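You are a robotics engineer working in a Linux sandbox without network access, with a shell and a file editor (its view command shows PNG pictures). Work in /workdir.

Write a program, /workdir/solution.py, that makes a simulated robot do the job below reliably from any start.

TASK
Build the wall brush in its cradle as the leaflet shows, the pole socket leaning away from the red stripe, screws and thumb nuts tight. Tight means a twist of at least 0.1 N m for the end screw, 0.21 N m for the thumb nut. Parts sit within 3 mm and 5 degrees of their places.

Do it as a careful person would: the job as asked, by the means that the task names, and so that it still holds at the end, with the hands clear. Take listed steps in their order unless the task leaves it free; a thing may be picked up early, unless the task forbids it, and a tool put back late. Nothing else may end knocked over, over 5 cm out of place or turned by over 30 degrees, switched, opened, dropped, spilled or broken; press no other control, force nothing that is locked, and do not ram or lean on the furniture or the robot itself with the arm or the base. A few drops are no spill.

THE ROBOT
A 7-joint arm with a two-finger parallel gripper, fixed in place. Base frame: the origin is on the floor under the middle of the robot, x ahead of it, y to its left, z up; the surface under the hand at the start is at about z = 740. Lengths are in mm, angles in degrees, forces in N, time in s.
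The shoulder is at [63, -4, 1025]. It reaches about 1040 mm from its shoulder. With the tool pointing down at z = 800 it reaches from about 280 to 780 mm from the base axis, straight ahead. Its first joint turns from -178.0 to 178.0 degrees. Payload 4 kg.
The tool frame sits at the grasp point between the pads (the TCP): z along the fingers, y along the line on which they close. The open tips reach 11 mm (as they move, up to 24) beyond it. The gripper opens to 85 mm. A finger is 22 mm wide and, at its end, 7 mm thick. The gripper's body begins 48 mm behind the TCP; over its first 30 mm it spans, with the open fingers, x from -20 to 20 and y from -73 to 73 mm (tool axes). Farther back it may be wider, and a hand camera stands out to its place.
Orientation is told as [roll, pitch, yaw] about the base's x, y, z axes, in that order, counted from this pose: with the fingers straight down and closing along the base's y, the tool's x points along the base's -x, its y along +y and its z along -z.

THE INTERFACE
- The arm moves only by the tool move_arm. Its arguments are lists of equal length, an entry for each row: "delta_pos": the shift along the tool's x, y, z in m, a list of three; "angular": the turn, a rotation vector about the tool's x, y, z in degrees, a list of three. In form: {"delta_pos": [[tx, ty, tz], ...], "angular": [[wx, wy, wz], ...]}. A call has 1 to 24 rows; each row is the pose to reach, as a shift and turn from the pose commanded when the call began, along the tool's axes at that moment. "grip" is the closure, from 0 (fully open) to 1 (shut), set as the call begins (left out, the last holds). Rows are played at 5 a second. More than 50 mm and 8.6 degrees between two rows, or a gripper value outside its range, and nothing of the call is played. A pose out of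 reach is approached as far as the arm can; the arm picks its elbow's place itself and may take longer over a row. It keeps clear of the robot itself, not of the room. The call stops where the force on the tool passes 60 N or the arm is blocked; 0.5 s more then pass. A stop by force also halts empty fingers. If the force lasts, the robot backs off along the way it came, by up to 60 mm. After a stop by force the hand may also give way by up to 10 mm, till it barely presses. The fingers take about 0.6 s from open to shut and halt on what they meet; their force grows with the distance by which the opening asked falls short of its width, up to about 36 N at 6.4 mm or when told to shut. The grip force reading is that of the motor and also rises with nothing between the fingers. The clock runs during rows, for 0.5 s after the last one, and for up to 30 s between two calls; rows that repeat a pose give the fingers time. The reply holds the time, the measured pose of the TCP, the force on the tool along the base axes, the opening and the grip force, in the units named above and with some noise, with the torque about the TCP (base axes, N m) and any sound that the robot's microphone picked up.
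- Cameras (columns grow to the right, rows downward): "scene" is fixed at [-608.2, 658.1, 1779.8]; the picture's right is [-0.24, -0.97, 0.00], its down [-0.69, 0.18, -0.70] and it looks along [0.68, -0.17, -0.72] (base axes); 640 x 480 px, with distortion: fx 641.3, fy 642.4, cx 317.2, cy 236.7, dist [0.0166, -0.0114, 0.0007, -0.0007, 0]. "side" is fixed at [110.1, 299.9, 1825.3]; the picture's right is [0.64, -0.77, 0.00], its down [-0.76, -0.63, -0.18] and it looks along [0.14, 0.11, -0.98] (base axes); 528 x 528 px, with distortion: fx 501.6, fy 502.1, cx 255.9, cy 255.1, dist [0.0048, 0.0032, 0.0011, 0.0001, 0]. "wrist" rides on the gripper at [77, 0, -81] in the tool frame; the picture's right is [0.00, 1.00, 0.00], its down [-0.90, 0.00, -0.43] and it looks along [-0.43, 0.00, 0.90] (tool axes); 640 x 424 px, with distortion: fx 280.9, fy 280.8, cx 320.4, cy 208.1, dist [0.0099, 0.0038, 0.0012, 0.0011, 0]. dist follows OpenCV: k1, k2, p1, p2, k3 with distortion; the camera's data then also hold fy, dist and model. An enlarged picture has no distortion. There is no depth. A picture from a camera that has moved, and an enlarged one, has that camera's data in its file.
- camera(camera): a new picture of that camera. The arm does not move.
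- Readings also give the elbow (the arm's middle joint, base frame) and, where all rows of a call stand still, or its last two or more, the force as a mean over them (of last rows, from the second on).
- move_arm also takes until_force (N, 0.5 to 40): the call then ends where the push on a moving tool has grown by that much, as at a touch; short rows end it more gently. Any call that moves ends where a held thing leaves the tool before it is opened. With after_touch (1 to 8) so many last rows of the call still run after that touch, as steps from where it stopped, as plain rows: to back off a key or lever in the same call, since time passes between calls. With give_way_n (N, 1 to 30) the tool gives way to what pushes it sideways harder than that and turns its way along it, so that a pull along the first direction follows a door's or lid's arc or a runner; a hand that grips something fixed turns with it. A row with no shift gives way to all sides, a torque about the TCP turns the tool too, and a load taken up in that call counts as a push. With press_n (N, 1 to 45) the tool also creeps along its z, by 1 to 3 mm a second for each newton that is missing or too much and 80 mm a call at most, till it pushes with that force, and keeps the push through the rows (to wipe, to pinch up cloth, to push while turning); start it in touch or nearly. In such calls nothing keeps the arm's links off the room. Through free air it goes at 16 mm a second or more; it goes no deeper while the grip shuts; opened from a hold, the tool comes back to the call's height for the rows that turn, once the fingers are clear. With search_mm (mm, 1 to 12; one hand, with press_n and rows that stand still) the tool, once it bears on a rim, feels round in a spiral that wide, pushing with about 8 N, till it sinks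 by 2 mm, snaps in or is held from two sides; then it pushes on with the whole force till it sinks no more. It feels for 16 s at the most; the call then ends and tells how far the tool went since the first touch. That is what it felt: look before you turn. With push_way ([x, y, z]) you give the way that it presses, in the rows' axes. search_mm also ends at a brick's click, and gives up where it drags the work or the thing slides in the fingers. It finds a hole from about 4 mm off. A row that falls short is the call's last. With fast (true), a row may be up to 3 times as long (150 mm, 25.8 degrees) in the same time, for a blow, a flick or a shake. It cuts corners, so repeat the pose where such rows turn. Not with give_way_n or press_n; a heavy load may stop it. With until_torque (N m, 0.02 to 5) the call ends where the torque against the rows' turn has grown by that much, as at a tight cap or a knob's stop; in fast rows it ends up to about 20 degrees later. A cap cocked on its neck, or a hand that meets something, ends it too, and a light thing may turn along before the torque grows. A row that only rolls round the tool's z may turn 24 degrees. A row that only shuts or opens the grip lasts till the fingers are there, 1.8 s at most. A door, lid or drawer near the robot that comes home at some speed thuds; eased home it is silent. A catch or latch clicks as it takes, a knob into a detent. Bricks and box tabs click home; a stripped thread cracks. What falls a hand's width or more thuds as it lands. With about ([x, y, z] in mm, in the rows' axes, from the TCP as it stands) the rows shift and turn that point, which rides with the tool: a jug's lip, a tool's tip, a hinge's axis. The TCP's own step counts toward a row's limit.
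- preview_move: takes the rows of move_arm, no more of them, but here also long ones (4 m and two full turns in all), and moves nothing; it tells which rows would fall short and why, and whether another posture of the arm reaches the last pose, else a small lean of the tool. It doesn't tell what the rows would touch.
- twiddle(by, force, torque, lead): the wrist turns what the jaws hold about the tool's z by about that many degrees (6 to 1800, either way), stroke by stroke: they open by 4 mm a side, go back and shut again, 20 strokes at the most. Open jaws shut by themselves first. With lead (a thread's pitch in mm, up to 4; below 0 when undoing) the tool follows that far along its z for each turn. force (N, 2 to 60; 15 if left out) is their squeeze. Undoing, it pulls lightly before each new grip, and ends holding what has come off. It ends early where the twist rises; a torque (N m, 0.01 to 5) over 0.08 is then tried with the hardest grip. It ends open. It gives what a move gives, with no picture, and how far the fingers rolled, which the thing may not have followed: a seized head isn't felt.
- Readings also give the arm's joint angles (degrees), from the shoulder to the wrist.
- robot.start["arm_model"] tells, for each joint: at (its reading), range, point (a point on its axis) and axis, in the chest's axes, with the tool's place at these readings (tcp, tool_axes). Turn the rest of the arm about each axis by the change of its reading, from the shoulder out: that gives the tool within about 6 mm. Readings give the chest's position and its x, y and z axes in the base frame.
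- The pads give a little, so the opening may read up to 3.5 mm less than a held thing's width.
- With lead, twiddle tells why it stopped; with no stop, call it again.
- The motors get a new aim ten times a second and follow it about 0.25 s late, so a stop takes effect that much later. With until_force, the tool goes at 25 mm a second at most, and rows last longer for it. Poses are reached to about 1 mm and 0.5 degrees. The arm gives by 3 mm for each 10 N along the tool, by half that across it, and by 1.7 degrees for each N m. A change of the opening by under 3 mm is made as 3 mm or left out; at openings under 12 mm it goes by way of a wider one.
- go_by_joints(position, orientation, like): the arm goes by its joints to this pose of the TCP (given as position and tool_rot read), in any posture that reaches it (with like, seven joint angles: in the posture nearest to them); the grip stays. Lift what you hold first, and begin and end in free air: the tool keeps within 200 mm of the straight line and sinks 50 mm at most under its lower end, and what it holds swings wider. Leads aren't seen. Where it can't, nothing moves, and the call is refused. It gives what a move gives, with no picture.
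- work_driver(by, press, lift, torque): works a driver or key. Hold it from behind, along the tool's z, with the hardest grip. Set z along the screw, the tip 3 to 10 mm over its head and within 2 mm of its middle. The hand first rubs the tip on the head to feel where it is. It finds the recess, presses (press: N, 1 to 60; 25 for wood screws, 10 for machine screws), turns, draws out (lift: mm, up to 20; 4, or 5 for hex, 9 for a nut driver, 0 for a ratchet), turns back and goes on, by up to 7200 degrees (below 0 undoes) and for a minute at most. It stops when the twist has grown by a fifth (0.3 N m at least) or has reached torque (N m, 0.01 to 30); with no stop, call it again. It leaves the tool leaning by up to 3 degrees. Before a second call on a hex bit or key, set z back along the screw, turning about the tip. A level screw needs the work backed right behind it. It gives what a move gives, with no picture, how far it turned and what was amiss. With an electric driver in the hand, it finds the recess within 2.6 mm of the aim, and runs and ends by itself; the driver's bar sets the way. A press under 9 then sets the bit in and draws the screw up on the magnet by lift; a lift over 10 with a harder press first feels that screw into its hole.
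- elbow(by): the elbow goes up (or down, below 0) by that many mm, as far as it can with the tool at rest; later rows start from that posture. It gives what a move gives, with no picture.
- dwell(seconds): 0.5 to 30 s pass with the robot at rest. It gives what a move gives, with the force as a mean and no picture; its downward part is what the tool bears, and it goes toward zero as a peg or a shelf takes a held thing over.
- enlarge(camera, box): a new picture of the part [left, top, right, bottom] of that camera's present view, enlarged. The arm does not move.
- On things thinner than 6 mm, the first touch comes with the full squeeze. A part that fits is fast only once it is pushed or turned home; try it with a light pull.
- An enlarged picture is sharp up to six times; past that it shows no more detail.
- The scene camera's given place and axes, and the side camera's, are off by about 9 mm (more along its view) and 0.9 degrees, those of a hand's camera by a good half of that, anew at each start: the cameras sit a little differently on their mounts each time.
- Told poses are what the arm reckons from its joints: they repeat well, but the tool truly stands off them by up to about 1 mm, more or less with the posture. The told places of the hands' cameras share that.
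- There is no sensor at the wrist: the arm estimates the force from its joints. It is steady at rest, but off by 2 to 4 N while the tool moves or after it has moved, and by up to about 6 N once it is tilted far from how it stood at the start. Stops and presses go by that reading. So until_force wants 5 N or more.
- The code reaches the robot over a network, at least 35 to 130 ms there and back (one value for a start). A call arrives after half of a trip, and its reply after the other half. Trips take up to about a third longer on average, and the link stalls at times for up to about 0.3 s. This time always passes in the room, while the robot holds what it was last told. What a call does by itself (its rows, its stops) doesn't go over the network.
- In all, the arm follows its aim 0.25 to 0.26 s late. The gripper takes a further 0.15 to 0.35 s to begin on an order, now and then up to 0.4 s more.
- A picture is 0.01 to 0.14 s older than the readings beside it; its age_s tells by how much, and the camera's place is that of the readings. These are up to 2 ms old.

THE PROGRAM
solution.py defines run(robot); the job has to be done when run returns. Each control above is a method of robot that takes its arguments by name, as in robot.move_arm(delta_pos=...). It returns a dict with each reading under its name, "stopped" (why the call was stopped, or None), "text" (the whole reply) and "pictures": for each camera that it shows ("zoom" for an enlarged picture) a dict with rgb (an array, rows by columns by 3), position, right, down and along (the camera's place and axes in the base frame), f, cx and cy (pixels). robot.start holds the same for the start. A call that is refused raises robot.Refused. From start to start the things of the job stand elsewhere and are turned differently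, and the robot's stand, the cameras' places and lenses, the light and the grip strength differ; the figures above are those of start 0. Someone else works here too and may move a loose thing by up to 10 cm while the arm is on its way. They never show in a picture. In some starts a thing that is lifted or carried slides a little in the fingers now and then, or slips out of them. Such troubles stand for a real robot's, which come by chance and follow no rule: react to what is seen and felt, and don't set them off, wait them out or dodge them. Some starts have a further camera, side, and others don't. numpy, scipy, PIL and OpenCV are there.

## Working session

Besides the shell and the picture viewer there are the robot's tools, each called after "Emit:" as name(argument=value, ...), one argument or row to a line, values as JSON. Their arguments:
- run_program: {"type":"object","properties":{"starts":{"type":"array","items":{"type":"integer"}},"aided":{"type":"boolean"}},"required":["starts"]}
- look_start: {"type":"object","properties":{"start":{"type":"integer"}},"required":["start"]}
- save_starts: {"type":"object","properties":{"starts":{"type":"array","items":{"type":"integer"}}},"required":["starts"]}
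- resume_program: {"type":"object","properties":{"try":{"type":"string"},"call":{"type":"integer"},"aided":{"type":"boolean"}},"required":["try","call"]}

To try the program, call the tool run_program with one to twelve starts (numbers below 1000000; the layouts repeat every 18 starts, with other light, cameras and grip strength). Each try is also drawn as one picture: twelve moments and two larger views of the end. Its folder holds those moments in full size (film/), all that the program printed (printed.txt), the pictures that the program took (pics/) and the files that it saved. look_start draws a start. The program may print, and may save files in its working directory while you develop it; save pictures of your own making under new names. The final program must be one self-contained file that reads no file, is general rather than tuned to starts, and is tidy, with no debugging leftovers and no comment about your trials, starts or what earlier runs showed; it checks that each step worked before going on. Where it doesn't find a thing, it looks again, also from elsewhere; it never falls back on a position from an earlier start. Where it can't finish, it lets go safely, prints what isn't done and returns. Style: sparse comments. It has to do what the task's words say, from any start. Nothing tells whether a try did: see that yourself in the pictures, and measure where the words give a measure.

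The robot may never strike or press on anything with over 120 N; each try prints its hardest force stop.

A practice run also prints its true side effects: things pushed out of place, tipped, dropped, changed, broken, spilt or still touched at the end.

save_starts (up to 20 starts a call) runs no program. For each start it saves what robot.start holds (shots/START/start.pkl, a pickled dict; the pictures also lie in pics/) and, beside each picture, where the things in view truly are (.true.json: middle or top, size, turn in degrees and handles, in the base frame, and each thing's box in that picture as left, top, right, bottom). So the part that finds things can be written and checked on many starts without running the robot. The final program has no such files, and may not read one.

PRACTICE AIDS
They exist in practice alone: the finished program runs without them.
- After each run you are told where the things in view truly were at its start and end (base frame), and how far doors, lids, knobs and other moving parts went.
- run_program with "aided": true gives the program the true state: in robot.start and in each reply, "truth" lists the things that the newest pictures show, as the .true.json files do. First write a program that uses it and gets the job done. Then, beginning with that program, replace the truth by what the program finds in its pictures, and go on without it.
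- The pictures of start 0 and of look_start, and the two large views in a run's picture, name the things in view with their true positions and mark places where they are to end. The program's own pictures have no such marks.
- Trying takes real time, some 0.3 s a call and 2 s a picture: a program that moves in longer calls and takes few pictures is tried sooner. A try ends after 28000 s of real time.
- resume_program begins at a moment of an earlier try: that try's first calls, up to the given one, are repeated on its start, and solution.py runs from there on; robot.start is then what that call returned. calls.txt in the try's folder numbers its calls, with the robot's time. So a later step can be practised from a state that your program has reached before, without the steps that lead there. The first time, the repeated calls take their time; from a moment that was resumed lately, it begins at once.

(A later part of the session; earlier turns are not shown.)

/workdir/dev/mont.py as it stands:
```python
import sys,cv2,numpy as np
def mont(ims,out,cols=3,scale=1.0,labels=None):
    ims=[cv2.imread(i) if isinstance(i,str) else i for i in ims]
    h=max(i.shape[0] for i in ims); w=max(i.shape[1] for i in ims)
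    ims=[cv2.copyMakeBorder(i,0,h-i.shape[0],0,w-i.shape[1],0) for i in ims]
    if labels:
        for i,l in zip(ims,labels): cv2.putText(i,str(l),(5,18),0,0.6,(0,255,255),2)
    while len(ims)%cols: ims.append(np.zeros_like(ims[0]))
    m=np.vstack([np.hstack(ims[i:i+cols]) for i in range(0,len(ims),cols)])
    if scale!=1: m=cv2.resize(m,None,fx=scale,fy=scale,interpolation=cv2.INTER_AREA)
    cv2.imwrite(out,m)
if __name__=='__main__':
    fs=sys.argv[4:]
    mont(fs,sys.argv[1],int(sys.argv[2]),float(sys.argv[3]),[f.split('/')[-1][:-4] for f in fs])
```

```bash
cd /workdir/runs; grep -E "lower|TROUBLE|hold|pick|stopped|search" 010_start4/notes.txt | cut -c1-170 | head -60; echo; grep -E "back" 010_start17/notes.txt | cut -c1-170|tail -22; echo; grep -A14 stopped 010_start0/notes.txt | cut -c1-150
```

```text
50 pick frame 50.00 33.80 [ 1.1 -0.6  0.4] [ 0.   0.  -0.3 -0.  -0.2  0.1]
52 hold frame 0.89 [ 0.7  0.5  0.   0.1 -0.1 -0.3] 0.91 [ 0.7  0.7  0.   1.  -0.2 -0.3] [true [-1.6 -0.6  0.1] y0 t10]
54 hold frame 0.88 [-0.   0.1  0.1  0.   0.   0. ] 0.88 [-0.   0.2  0.1  0.4  0.   0. ] [true [-2.2 -0.8  0.5] y0 t0]
60 lower frame None [ 0.2 -1.6  6.6] [ 0.2  0.1 -0.3 -0.   0.2 -0. ]
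71 pick white block 35.90 33.70 [ 0.8 -0.4  0.4] [ 0.7 -0.5  0.2 -0.3 -0.  -0.1]
73 hold white block 0.93 [-1.3 -0.8  0.4  0.2  0.2  0. ] 0.93 [-1.1 -0.7  0.6  0.3  0.1  0.1] [true [0.5 0.1 0.2] y0 t0]
77 hold white block 1.00 [ 0.2 -0.   0.2  0.  -0.1  0.1] 1.00 [ 0.7 -0.1  0.5 -0.1 -0.4  0.1] [true [ 0.3 -0.7  0.1] y-0 t0]
83 lower white block stopped in row 13: the force o [ 1.3 -0.8 -0.2] [-0.4 -0.9 11.9 -0.1 -0.2  0.2]
83 TROUBLE the white block at -96 the block did not go into its window
87 lower white block None [ 0.1 -1.1  5.6] [-0.  -0.1 -0.3  0.1  0.1  0.3]
104 pick white block 35.90 33.70 [ 0.4 -0.3  1.2] [-0.2 -0.3 -0.1 -0.   0.5  0.3]
106 hold white block 1.00 [-0.1  0.9 -0.2 -0.  -0.   0. ] 1.00 [ 0.1  0.9 -0.3  0.  -0.1  0. ] [true [-1.8 -1.7 -0.1] y0 t0]
109 hold white block 1.00 [ 0.   0.  -0.   0.   0.1  0. ] 1.00 [ 0.   0.1 -0.1  0.1  0.1  0. ] [true [-2.  -0.8  0.2] y-0 t0]
115 lower white block None [ 0.3 -2.2  6.3] [-0.6 -0.1 -0.2  0.1  0.   0.1]
129 pick black block 35.90 33.80 [0.4 0.5 2.1] [ 1.   0.2 -0.8 -0.3 -0.1 -0.1]
131 hold black block 0.79 [-1.2 -1.   0.4  0.2  0.1  0. ] 0.82 [-0.3  1.3  1.1  2.8 -0.5 -0.9] [true [-1.7 -0.3 -0.5] y-0 t0]
137 hold black block 0.98 [ 0.  -0.   0.3 -0.1  0.2 -0.2] 0.99 [ 0.3 -0.6  0.7 -0.7  0.  -0.1] [true [ 0.4 -0.1 -0.7] y0 t0]
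143 lower black block stopped in row 12: the force o [-0.1 -0.9 -0.5] [ 0.3 -1.6 12.3  0.1  0.1 -0.1]
143 TROUBLE the black block at -48 the block did not go into its window
147 lower black block None [-0.4 -1.5  4.9] [-0.2  1.1  0.3  0.2  0.2  0.1]
160 pick black block 35.90 34.00 [ 0.7 -0.6  0.9] [ 0.2  0.3 -0.4  0.2 -0.3 -0. ]
162 hold black block 0.69 [-0.7  1.   0.3 -0.2 -0.4 -0.8] 0.81 [-3.1  0.9  2.2 -0.1  0.9 -0.5] [true [-1.3 -2.2 -0.4] y0 t0]
165 hold black block 0.64 [ 0.  -0.3 -0.   0.2  0.   0.4] 0.67 [-0.   0.4  0.1  1.   0.   0.8] [true [-2.2 -0.7  0.1] y-0 t0]
171 lower black block stopped in row 22: the force o [ 0.2 -0.7  0.5] [ 0.7 -0.   0.3  0.2 -0.3  0.1]
184 pick yellow block 35.90 33.90 [-0.3 -0.7  0.6] [-0.1 -0.2  0.4 -0.1  0.1  0. ]
186 hold yellow block 0.52 [-0.3  0.8 -0.2 -0.1 -0.1  0.1] 0.51 [-0.1  0.9 -0.4  0.2 -0.1 -0.4] [true [-1.1 -2.3  0.2] y-0 t0]
190 hold yellow block 0.17 [-0.1  0.  -0.3  0.1  0.4 -0.3] 0.17 [-0.2  0.  -0.4  0.1  0.5 -0.3] [true [-2.1 -0.7  0.6] y-0 t0]
190 TROUBLE the yellow block at 0 the yellow block is not seen in the fingers
194 lower yellow block None [ 0.8 -1.9  6.4] [ 0.3  0.7 -0.1  0.   0.  -0.1]
207 pick yellow block 35.90 34.20 [ 0.3 -0.2  0.8] [-0.5  0.1 -0.3 -0.4  0.1  0.3]
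209 hold yellow block 0.37 [-0.3  0.  -0.   0.  -0.  -0.3] 0.34 [-0.1  0.  -0.1  0.1 -0.3 -0.1] [true [-1.2 -1.3 -0.1] y1 t1]
213 hold yellow block 0.17 [ 0.2  0.  -0.1  0.1  0.2 -0.2] 0.17 [ 0.   0.  -0.  -0.1  0.4 -0.5] [true [-2.1 -0.6 -0.4] y0 t1]
213 TROUBLE the yellow block at 0 the yellow block is not seen in the fingers
217 lower yellow block stopped in row 12: the force o [ 0.4 -1.1  1.7] [ 0.1  0.2  0.4  0.1 -0.3 -0. ]
226 pick yellow block 35.90 34.30 [ 0.5 -0.5  0.8] [-0.2  0.1 -0.8 -0.2  0.1 -0. ]
228 hold yellow block 0.37 [ 0.1 -0.   0.   0.   0.  -0.2] 0.35 [ 0.  -0.   0.   0.3  0.1 -0.5] [true [-1.1 -1.5  0.6] y-0 t0]
232 hold yellow block 0.24 [ 0.1  0.  -0.3  0.   0.4  0. ] 0.23 [-0.1  0.  -0.3 -0.4  0.6 -0.3] [true [-1.8  0.4  0.3] y0 t0]
232 TROUBLE the yellow block at 0 the yellow block is not seen in the fingers
236 lower yellow block None [ 0.6 -2.6  6.3] [ 0.6  0.  -0.2 -0.2 -0.1  0.2]
245 pick yellow block 35.90 33.60 [ 1.  -1.1  1.9] [ 0.3  0.2 -0.6  0.2 -0.1 -0.1]
247 hold yellow block 0.40 [-0.2  0.3 -0.   0.3  0.  -2.1] 0.41 [-0.1  0.5 -0.1  0.4 -0.2 -1.8] [true [-1.  -0.3  1. ] y2 t2]
251 hold yellow block 0.38 [-3.   1.1 -1.4 -0.1  1.5  1.3] 0.36 [-2.2  0.4 -2.5 -0.8  1.3  1.4] [true [-0.9 -2.5 -3. ] y1 t1]
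257 lower yellow block stopped in row 19: the force o [-0.2 -0.2  0.5] [-1.7  0.3  3.3  0.1  0.6  0.2]
257 TROUBLE the yellow block at 0 the block did not go into its window
261 lower yellow block stopped in row 9: the force on [-0.3 -1.4  0.9] [-0.   0.6  3.2  0.1  0.1  0.1]
274 pick yellow block 35.90 34.00 [ 0.1 -0.5 -0.2] [-0.6  0.1 -0.   0.2 -0.5  0.2]
276 hold yellow block 0.87 [ 0.   0.9 -0.3  0.1  0.2 -0.2] 0.85 [ 0.2  1.4 -0.2  0.7 -0.3  0. ] [true [-1.7 -1.3  0.6] y1 t0]
280 hold yellow block 0.00 [0. 0. 0. 0. 0. 0.] 0.00 [0. 0. 0. 0. 0. 0.] [true [-2.6 -0.6  0.3] y1 t0]
280 TROUBLE the yellow block at 0 the yellow block is not seen in the fingers

231 hold back 1.00 [-0.  -0.  -0.1 -0.   0.2 -0. ] 1.00 [-0.  -0.  -0.2  0.   0.3 -0. ] [true [0.1 0.2 0.2] y0 t0]
237 lower back stopped in row 5: the force on [1.8 0.4 0.4] [ 0.3 -0.   5.1 -0.3 -0.8 -0.1]
237 TROUBLE the back the back did not go onto the frame
241 lower back None [ 2.1 -1.1  5.7] [-0.6 -0.2 -0.3  0.1  0.7  0.1]
243 plan back (0, array([ 0. ,  0. , 22.9,  0. ,  0. ,  0. ]))
246 sight back 0.99 [ 0.4  0.4 -0.   0.  -0.   0.2] [true [ 0.5 -0.1  0.5] y-0 t0]
249 sight back 0.98 [ 0.4  0.  -0.   0.  -0.  -0. ] [true [0.8 0.2 0.5] y-0 t0]
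250 pick back 49.90 31.80 [ 0.6 -0.1  1.8] [ 0.4  0.3 -0.6  0.   0.3 -0. ]
252 hold back 1.00 [-0.  -0.4  0.1  0.  -0.2  0. ] 1.00 [-0.  -0.4  0.1  0.1 -0.3  0. ] [true [1.  0.3 0.4] y-0 t0]
255 hold back 1.00 [-0.  -0.  -0.1  0.   0.2 -0. ] 1.00 [-0.  -0.  -0.1  0.   0.2 -0. ] [true [0.7 0.5 0.9] y-0 t0]
258 lower back stopped in row 8: the force on [1.2 2.  2. ] [ 0.6  0.1  5.3  0.  -0.5  0. ]
258 TROUBLE the back the back did not go onto the frame
262 lower back stopped in row 11: the force o [1.2 1.2 0.3] [-0.7  0.3 -0.4  0.   0.7 -0.2]
264 plan back (0, array([ 0. ,  0. , 22.9,  0. ,  0. ,  0. ]))
267 sight back 0.99 [-1.6  0.6 -0.   0.  -0.  -0.2] [true [-0.1 -0.2  0.5] y0 t0]
270 sight back 1.00 [ 0.5  0.1 -0.   0.  -0.  -0. ] [true [0.1 0.2 0.5] y0 t0]
271 pick back 49.90 31.60 [1.5 0.4 1. ] [ 0.1  0.2 -0.3 -0.1  0.2 -0.3]
273 hold back 1.00 [ 0.  -0.4 -0.2  0.  -0.2 -0.4] 1.00 [-0.  -0.4 -0.2  0.1 -0.3 -0.4] [true [-0.3 -0.4  0. ] y0 t0]
276 hold back 1.00 [-0.  -0.  -0.1 -0.   0.2 -0. ] 1.00 [-0.  -0.  -0.2  0.   0.3 -0. ] [true [0.4 0.1 0.3] y0 t0]
279 lower back None [0.4 0.7 3.7] [ 0.3  0.8 -0.4  0.1 -0.  -0. ]
283 remeasure back 0.97 [ 0.3  0.3 -0.  -0.   0.   0.1] [true [ 0.2 -0.2  0.5] y-0 t0]
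283 == done the back None 249

82 stopped stopped in row 14: the held thing left the tool; the commanded pose is now the measured one
82 TROUBLE the white block at -96 it slipped from the fingers
85 search white block [0.63, 0.29, 0.11, 0.09]
85 plan white block (0, array([ 0. ,  0. , 62.4,  0. ,  0. ,  0. ]))
88 sight white block 0.24 [-4.8 -0.4 -0.  -0.  -0.  -5.3] [true [-4.9  8.8 -8. ] y-84 t81]
90 search white block [0.64, 0.29, 0.1, 0.09]
90 plan white block (0, array([ 0. ,  0. , 62.4,  0. ,  0. ,  0. ]))
92 sight white block 0.24 [-6.7  0.5 -0.  -0.  -0.  -5.3] [true [-4.8  8.2 -8. ] y-84 t81]
94 search white block [0.65, 0.29, 0.09, 0.09]
94 plan white block (0, array([ 0. ,  0. , 62.4,  0. ,  0. ,  0. ]))
96 sight white block 0.24 [-6.9  0.3 -0.  -0.  -0.  -5.4] [true [-5.   8.3 -8. ] y-84 t81]
98 search white block [0.61, 0.29, 0.1, 0.09]
98 plan white block (0, array([ 0. ,  0. , 62.4,  0. ,  0. ,  0. ]))
100 sight white block 0.18 [-5.7  0.3 -0.   0.   0.   8.7] [true [-6.7  5.8 -8. ] y80 t81]
102 search white block [0.55, 0.28, 0.24, 0.07]
--
199 lower white block stopped in row 4: the force on [0.5 0.  1.4] [-0.6  0.7 39.9  0.1 -0.1 -0.2]
199 TROUBLE the white block at -96 the block did not go into its window
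204 lower white block None [ 0.7 -1.7  7.2] [-0.8  0.8  2.8  0.2 -0.2  0.2]
206 plan white block (0, array([ 0. ,  0. , 62.4,  0. ,  0. ,  0. ]))
212 sight white block 1.00 [-5.5  1.4  0.   0.  -0.   0.4] [true [ 0.5 -0.1  0. ] y-0 t0]
215 sight white block 0.93 [ 0.4 -0.2  0.  -0.  -0.  -0. ] [true [0.1 0.1 0. ] y-0 t0]
216 pick white block 36.00 35.70 [ 0.2 -0.6  1.4] [ 0.1  0.4 -0.2  0.1  0.3 -0.1]
218 hold white block 1.00 [-0.2  0.4  0.2 -0.1 -0.3 -0.1] 1.00 [-0.   0.4  0.1 -0.1 -0.4 -0.1] [true [ 0.7 -0.5 -0.8] y0 t0]
222 hold white block 1.00 [ 0.  -0.   0.  -0.  -0.1  0. ] 1.00 [ 0.  -0.1  0.1 -0.1 -0.1  0. ] [true [-0.1 -0.8  0.1] y0 t1]
223 remeasure frame 1.00 [ 0.2  0.5 -0.  -0.  -0.   0.1] [true [0.3 0.5 0. ] y0 t0]
228 lower white block None [0.2 0.9 5.5] [-0.5  1.   0.   0.4 -0.3 -0.1]
231 remeasure white block 1.00 [-0.1 -0.5  0.   0.  -0.  -0.2] [true [ 0.6 -0.2  0. ] y0 t0]
231 == done the white block at -96 None 387
231 plan black block (0, array([ 0. ,  0. , 62.4,  0. ,  0. ,  0. ]))
234 sight black block 0.77 [ 0.3  0.9  0.   0.  -0.   0.7] [true [ 0.3  0.2 -0. ] y-1 t0]
```

```bash
cd /workdir/runs; grep -E "^(7[6-9]|8[0-3]|13[6-9]|14[0-3]) " 010_start4/moves.txt | cut -c1-200; grep -E "^(22[89]|23[0-7]|25[5-8]|27[6-9]) " 010_start17/moves.txt | cut -c1-200; grep -E "remeasure|lower" 010_start17/notes.txt | cut -c1-150| head -18; python3 ../dev/mont.py ../pics/a.png 3 0.9 010_start0/fit_0088* 010_start0/pics/085_zoom.png 010_start4/fit_0190* 010_start4/fit_0165* 010_start17/fit_0231* 010_start17/fit_0283*
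```

```text
76 move_arm 2 [-0.8 -0.6 11.6] [-0.3  0.2  0. ] -> [404.4, 469.5, 866.2] [0.3, 4.3, 135.1] F[1.0, -1.3, -0.6] M[-0.21, -0.03, 0.11] w35.9 q[60.9, 46.6, 10.2, 69.9, -3.6, 64.9, -97.2] 
79 move_arm 4 [-0.9 -0.5  8.9] [ 0.1 -0.2  0.2] -> [404.9, 470.3, 857.2] [0.3, 4.3, 134.6] F[1.3, -0.7, 0.6] M[-0.05, 0.1, -0.1] w35.9 q[61.0, 47.4, 10.3, 70.2, -3.8, 63.9, -97.7] 
80 move_arm 4 [ 0.   0.5 -0.1] [ 0.2 -0.2 -0.3] -> [404.5, 469.7, 857.7] [-0.2, 4.0, 135.0] F[0.4, -0.3, 0.4] M[-0.13, 0.01, 0.05] w35.9 q[60.9, 46.9, 10.1, 71.1, -3.8, 62.9, -97.1] 
81 move_arm 4 [-0.2 -0.2  0.4] [-0.4  0.1  0.1] -> [404.6, 469.8, 856.6] [0.3, 4.3, 135.1] F[-0.1, -1.3, 0.9] M[-0.13, -0.03, 0.08] w35.9 q[60.9, 47.4, 10.2, 70.4, -3.7, 63.8, -97.2] 
82 move_arm 4 [-0.1 -0.1 -0.7] [ 0.1 -0.2  0.2] -> [404.5, 470.1, 858.0] [0.1, 3.6, 134.5] F[0.7, 0.1, 0.3] M[-0.28, 0.01, 0.05] w35.9 q[60.5, 47.0, 10.0, 70.7, -4.2, 63.4, -97.2] 
83 move_arm 22 [-2.7 -0.  45. ] [-0.   0.5 -0.4] -> [403.6, 469.9, 828.2] [0.3, 4.3, 135.1] F[1.3, -0.8, -0.2] M[-0.25, 0.11, -0.11] w35.9 q[61.0, 49.3, 10.1, 72.2, -4.0, 60.0, -97.2] stopped in row 1
136 move_arm 2 [-1.8  0.1 11.8] [ 0.  -0.1  0.2] -> [438.3, 437.8, 869.1] [-0.1, 11.8, 134.8] F[1.1, -0.9, -0.6] M[-0.17, 0.13, 0.04] w35.9 q[62.2, 46.8, 13.8, 70.6, 1.8, 64.9, -98.5] 
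139 move_arm 4 [-3.3  0.2  9.3] [-0.2  0.4 -0.4] -> [436.5, 438.3, 859.1] [0.3, 12.3, 135.2] F[1.6, -1.1, 0.1] M[-0.22, 0.3, -0.01] w35.9 q[62.7, 47.7, 13.9, 70.8, 2.1, 64.3, -98.8] 
140 move_arm 4 [ 0.3 -0.7 -0.2] [ 0.2 -0.1  0. ] -> [437.6, 439.0, 858.9] [0.3, 12.3, 135.2] F[1.1, -1.5, -1.8] M[0.03, 0.0, 0.06] w35.9 q[62.6, 47.9, 14.0, 70.6, 2.1, 64.4, -98.7] 
141 move_arm 4 [ 0.1  0.6 -0.5] [ 0.2 -0.1  0. ] -> [437.3, 438.6, 859.8] [-0.2, 12.1, 135.1] F[0.8, -1.0, -0.6] M[-0.21, 0.09, 0.0] w35.9 q[62.6, 47.4, 13.9, 71.4, 2.0, 63.6, -98.7] 
142 move_arm 4 [-0.2  0.1  0.4] [-0.3  0.1 -0.1] -> [437.6, 438.8, 859.4] [0.3, 12.3, 135.2] F[0.6, -1.2, -0.4] M[0.01, 0.12, 0.12] w35.9 q[62.6, 47.8, 14.0, 70.7, 2.1, 64.3, -98.7] 
143 move_arm 22 [-9.6  0.2 43.4] [ 0.2 -0.1  0. ] -> [436.2, 437.1, 830.7] [0.0, 12.1, 135.1] F[-0.1, -0.9, -0.5] M[-0.24, 0.04, -0.05] w35.9 q[62.6, 49.4, 13.8, 73.2, 1.7, 60.0, -99.1] stopped in row
229 move_arm 14 [-105.9  249.5  -97.8] [  0.1   0.4 -50.2] -> [462.7, 198.9, 874.9] [0.3, 0.5, -90.3] F[0.6, -0.8, -0.3] M[0.09, -0.01, 0.03] w49.9 q[14.4, 31.1, -16.9, 100.7, 11.0, 49.3, 53.6] 
230 move_arm 3 [ 0.5  1.  29.3] [ 0.3 -0.2 -0.4] -> [463.4, 200.0, 845.1] [-0.3, 0.5, -89.4] F[0.8, 0.3, -1.5] M[0.02, 0.1, 0.02] w49.9 q[14.7, 34.4, -16.5, 101.7, 12.1, 45.7, 53.6] 
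232 move_arm 1 [-0.4  0.6 13.3] [-0.3 -0.3  0.5] -> [464.5, 199.9, 832.1] [0.0, 0.1, -89.9] F[0.6, 0.3, -2.7] M[0.14, 0.07, -0.1] w49.9 q[15.6, 35.6, -15.6, 102.5, 12.9, 43.6, 52.3] 
233 move_arm 4 [-0.2 -0.6  4.3] [ 0.   0.1 -0. ] -> [464.0, 199.1, 828.1] [0.1, 0.1, -89.9] F[1.2, -0.1, -2.2] M[-0.02, 0.12, 0.01] w49.9 q[15.6, 35.9, -15.4, 102.9, 13.1, 42.8, 52.2] 
234 move_arm 4 [ 0.7 -0.1  0.3] [ 0.1  0.1 -0. ] -> [463.5, 200.1, 827.3] [0.1, 0.1, -89.9] F[1.0, 0.9, -1.9] M[0.0, -0.06, -0.18] w49.9 q[15.8, 36.0, -15.4, 102.9, 13.2, 42.7, 52.0] 
235 move_arm 4 [-0.3  0.4 -0.5] [ 0.1  0.1 -0. ] -> [464.7, 199.6, 828.6] [0.1, 0.2, -89.9] F[1.1, 1.0, -1.7] M[-0.06, 0.3, -0.06] w49.9 q[15.6, 36.0, -15.5, 102.7, 13.1, 43.0, 52.2] 
236 move_arm 4 [ 0.2 -0.8  0.8] [ 0.1 -0.  -0. ] -> [463.3, 199.9, 827.4] [0.1, 0.1, -89.9] F[0.9, 1.2, -0.3] M[-0.12, 0.13, -0.12] w49.9 q[15.7, 36.0, -15.5, 102.9, 13.2, 42.7, 52.0] 
237 move_arm 12 [-0.2  0.6 15. ] [ 0.1  0.1 -0. ] -> [464.0, 199.8, 820.9] [-0.3, -0.6, -90.0] F[1.8, 0.4, 0.4] M[-0.27, 0.25, -0.15] w49.9 q[16.5, 37.0, -14.9, 102.4, 13.7, 42.9, 51.3] stopped in row
256 move_arm 1 [-0.1  0.2 13.6] [ 0.2 -0.2  0.1] -> [464.7, 199.7, 831.6] [0.0, 0.2, -90.3] F[0.7, -0.6, -1.2] M[0.14, -0.05, 0.07] w49.9 q[14.9, 35.8, -16.5, 102.4, 13.7, 43.7, 51.4] 
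257 move_arm 4 [ 0.1 -0.8  4.1] [ 0.   0.2 -0.4] -> [463.6, 199.8, 827.6] [-0.1, 0.7, -89.8] F[0.3, 0.4, -0.3] M[0.0, -0.01, -0.07] w49.9 q[14.4, 36.1, -16.9, 103.0, 13.6, 42.6, 52.0] 
258 move_arm 13 [-0.2  0.3 15.5] [-0.1 -0.3  0.1] -> [464.0, 199.4, 820.8] [0.0, -0.1, -89.9] F[1.2, 2.0, 2.0] M[-0.45, 0.29, 0.05] w49.9 q[15.4, 36.9, -16.0, 102.9, 14.4, 42.2, 50.9] stopped in row 8
277 move_arm 1 [ 0.5 -0.1 13.3] [-0.2 -0.1 -0.2] -> [464.1, 199.8, 831.1] [0.3, 0.4, -89.3] F[1.8, 0.0, -2.2] M[-0.04, 0.22, -0.06] w49.9 q[14.2, 35.8, -17.5, 103.0, 14.6, 43.0, 51.5] 
278 move_arm 4 [-0.3 -0.2  3.6] [ 0.3 -0.2  0.3] -> [464.0, 199.8, 827.6] [0.0, 0.3, -89.6] F[1.6, 0.6, -1.4] M[-0.19, 0.25, -0.02] w49.9 q[14.3, 36.3, -17.3, 102.8, 14.6, 43.0, 51.2] 
279 move_arm 13 [-0.3 -0.1 15.5] [ 0.  -0.1 -0. ] -> [464.7, 199.3, 815.1] [0.1, 0.2, -89.6] F[0.4, 0.7, 3.7] M[-0.2, 0.06, -0.03] w49.9 q[14.7, 37.5, -16.7, 103.4, 15.2, 41.1, 50.7] 
57 lower frame None [-0.4  0.   6.2] [-0.8  1.  -0.5  0.1  0.2 -0.1]
60 remeasure frame 0.86 [ 0.4  0.4 -0.   0.   0.  -0. ] [true [ 0.  -0.3  0. ] y0 t0]
74 remeasure frame 0.98 [ 0.4 -0.1 -0.   0.  -0.  -0. ] [true [0.1 0.  0. ] y0 t0]
79 lower white block None [1.1 2.  6.4] [-0.9 -0.3 -0.1 -0.2 -0.   0.2]
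82 remeasure white block 1.00 [ 0.3 -0.2 -0.   0.   0.   0.4] [true [0.3 0.4 0. ] y-0 t0]
103 remeasure frame 1.00 [-0.   0.  -0.   0.  -0.   0.1] [true [0.1 0.  0. ] y-0 t0]
106 lower black block stopped in row 22: the force o [1.6 0.8 0.3] [-0.3 -0.4  0.3  0.   0.2 -0.1]
109 remeasure black block 1.00 [-0.8 -1.4 -0.   0.   0.   0.2] [true [0.6 0.2 0. ] y-0 t0]
129 remeasure frame 0.95 [-0.4 -1.1 -0.   0.  -0.   0.2] [true [1.2 0.6 0. ] y-0 t0]
134 lower yellow block None [ 6.4 -1.5  5.2] [ 0.  -1.2 -1.3 -0.3 -0.1 -0.3]
137 remeasure yellow block 0.64 [-0.2  0.6 -0.  -0.  -0.   0.4] [true [0.8 0.8 0. ] y0 t0]
156 remeasure frame 0.95 [-0.2 -0.3 -0.   0.   0.  -0.2] [true [0.5 0.4 0. ] y-0 t0]
160 lower black block stopped in row 22: the force o [ 1.9 -1.3  1.4] [-0.1  0.7  0.6  0.2  0.1  0. ]
163 remeasure black block 1.00 [-0.1 -0.4 -0.   0.   0.   0.4] [true [0.9 0.3 0. ] y-0 t0]
183 remeasure frame 1.00 [ 0.1 -0.  -0.   0.   0.   0.1] [true [0.5 0.5 0. ] y-0 t0]
186 lower white block stopped in row 21: the force o [1.1 1.  1.8] [-0.3 -0.2 -0.2 -0.  -0.3 -0.3]
189 remeasure white block 1.00 [ 1.  -0.1 -0.  -0.   0.  -0.2] [true [0.6 0.5 0. ] y0 t0]
212 lower back stopped in row 5: the force on [0.7 0.9 0. ] [ 0.2  0.6  5.   0.  -0.4  0.3][ WARN:0@0.020] global loadsave.cpp:275 findDecoder imread_('010_start0/pics/085_zoom.png'): can't open/read file: check file path/integrity
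Traceback (most recent call last):
  File "/workdir/runs/../dev/mont.py", line 14, in <module>
    mont(fs,sys.argv[1],int(sys.argv[2]),float(sys.argv[3]),[f.split('/')[-1][:-4] for f in fs])
    ~~~~^^^^^^^^^^^^^^^^^^^^^^^^^^^^^^^^^^^^^^^^^^^^^^^^^^^^^^^^^^^^^^^^^^^^^^^^^^^^^^^^^^^^^^^^
  File "/workdir/runs/../dev/mont.py", line 4, in mont
    h=max(i.shape[0] for i in ims); w=max(i.shape[1] for i in ims)
  File "/workdir/runs/../dev/mont.py", line 4, in <genexpr>
    h=max(i.shape[0] for i in ims); w=max(i.shape[1] for i in ims)
          ^^^^^^^
AttributeError: 'NoneType' object has no attribute 'shape'
```

View /workdir/pics/a.png

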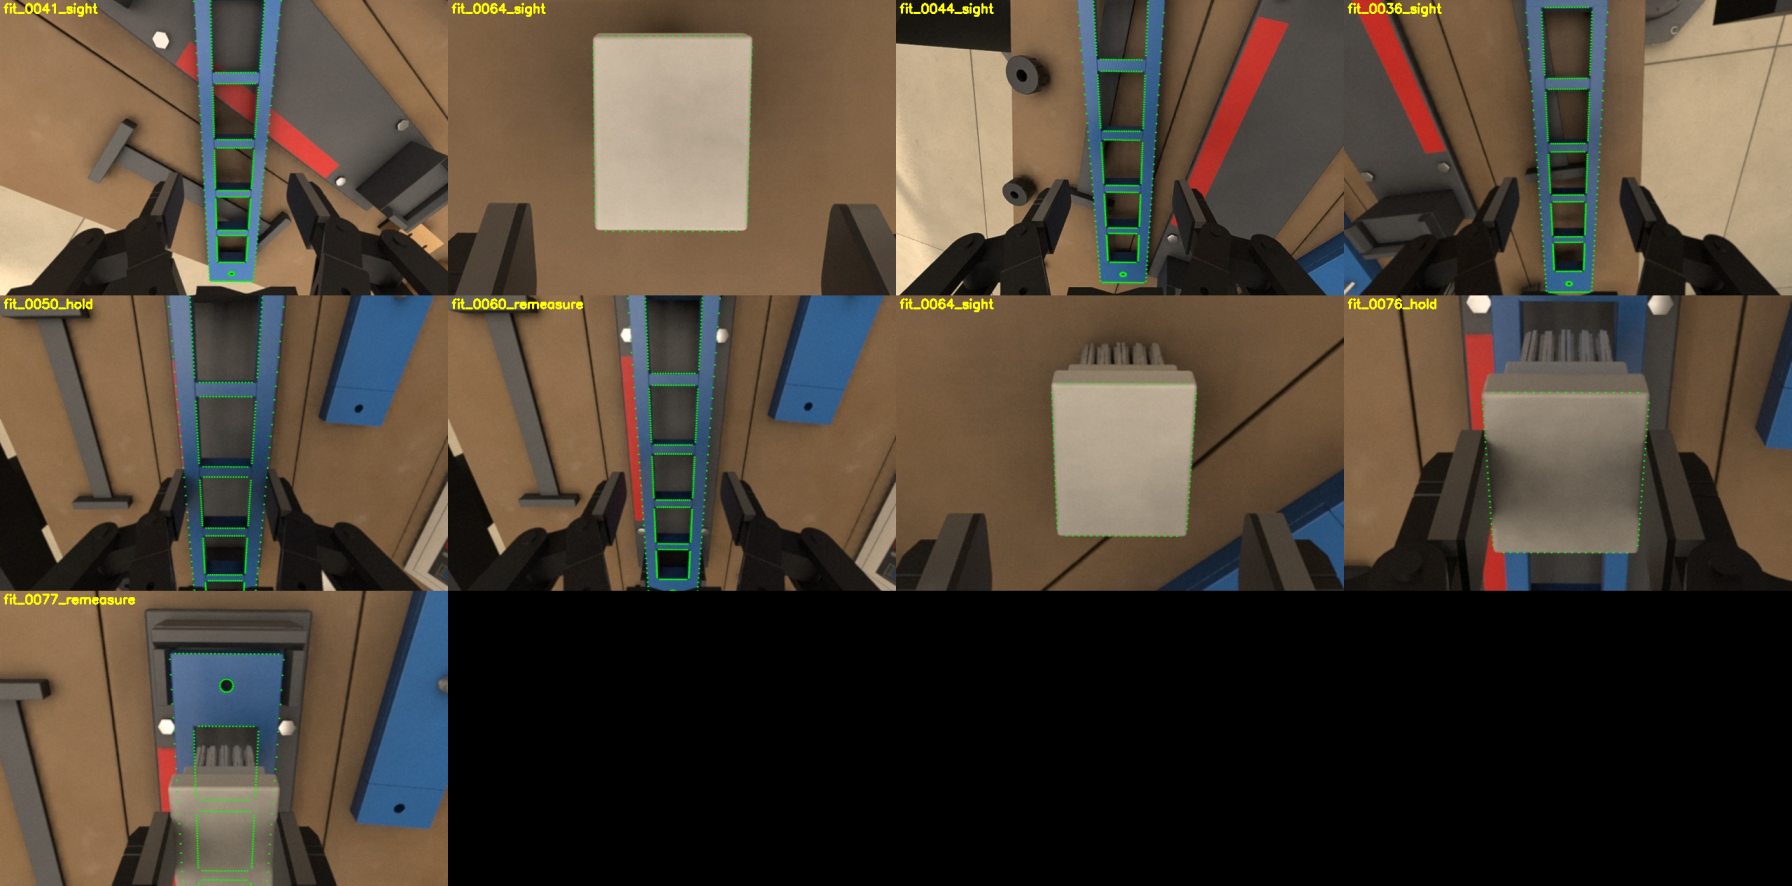

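```bash
cd /workdir/runs; ls 010_start0/pics | head -60 | tr '\n' ' '; ls 010_start0/pics | wc -l; python3 ../dev/mont.py ../pics/a.png 3 0.9 010_start0/fit_0088* 010_start0/fit_0100* 010_start4/fit_0190* 010_start4/fit_0165* 010_start17/fit_0231* 010_start17/fit_0283*
```

```text
000_scene.json 000_scene.png 000_side.json 000_side.png 000_wrist.json 000_wrist.png 003_zoom.json 003_zoom.png 006_zoom.json 006_zoom.png 008_zoom.json 008_zoom.png 010_zoom.json 010_zoom.png 013_zoom.json 013_zoom.png 015_zoom.json 015_zoom.png 018_zoom.json 018_zoom.png 024_zoom.json 024_zoom.png 027_zoom.json 027_zoom.png 029_zoom.json 029_zoom.png 032_zoom.json 032_zoom.png 035_zoom.json 035_zoom.png 038_zoom.json 038_zoom.png 041_zoom.json 041_zoom.png 045_zoom.json 045_zoom.png 052_zoom.json 052_zoom.png 060_zoom.json 060_zoom.png 064_zoom.json 064_zoom.png 071_zoom.json 071_zoom.png 082_zoom.json 082_zoom.png 087_zoom.json 087_zoom.png 089_zoom.json 089_zoom.png 091_zoom.json 091_zoom.png 095_zoom.json 095_zoom.png 098_zoom.json 098_zoom.png 103_zoom.json 103_zoom.png 107_zoom.json 107_zoom.png 396
```

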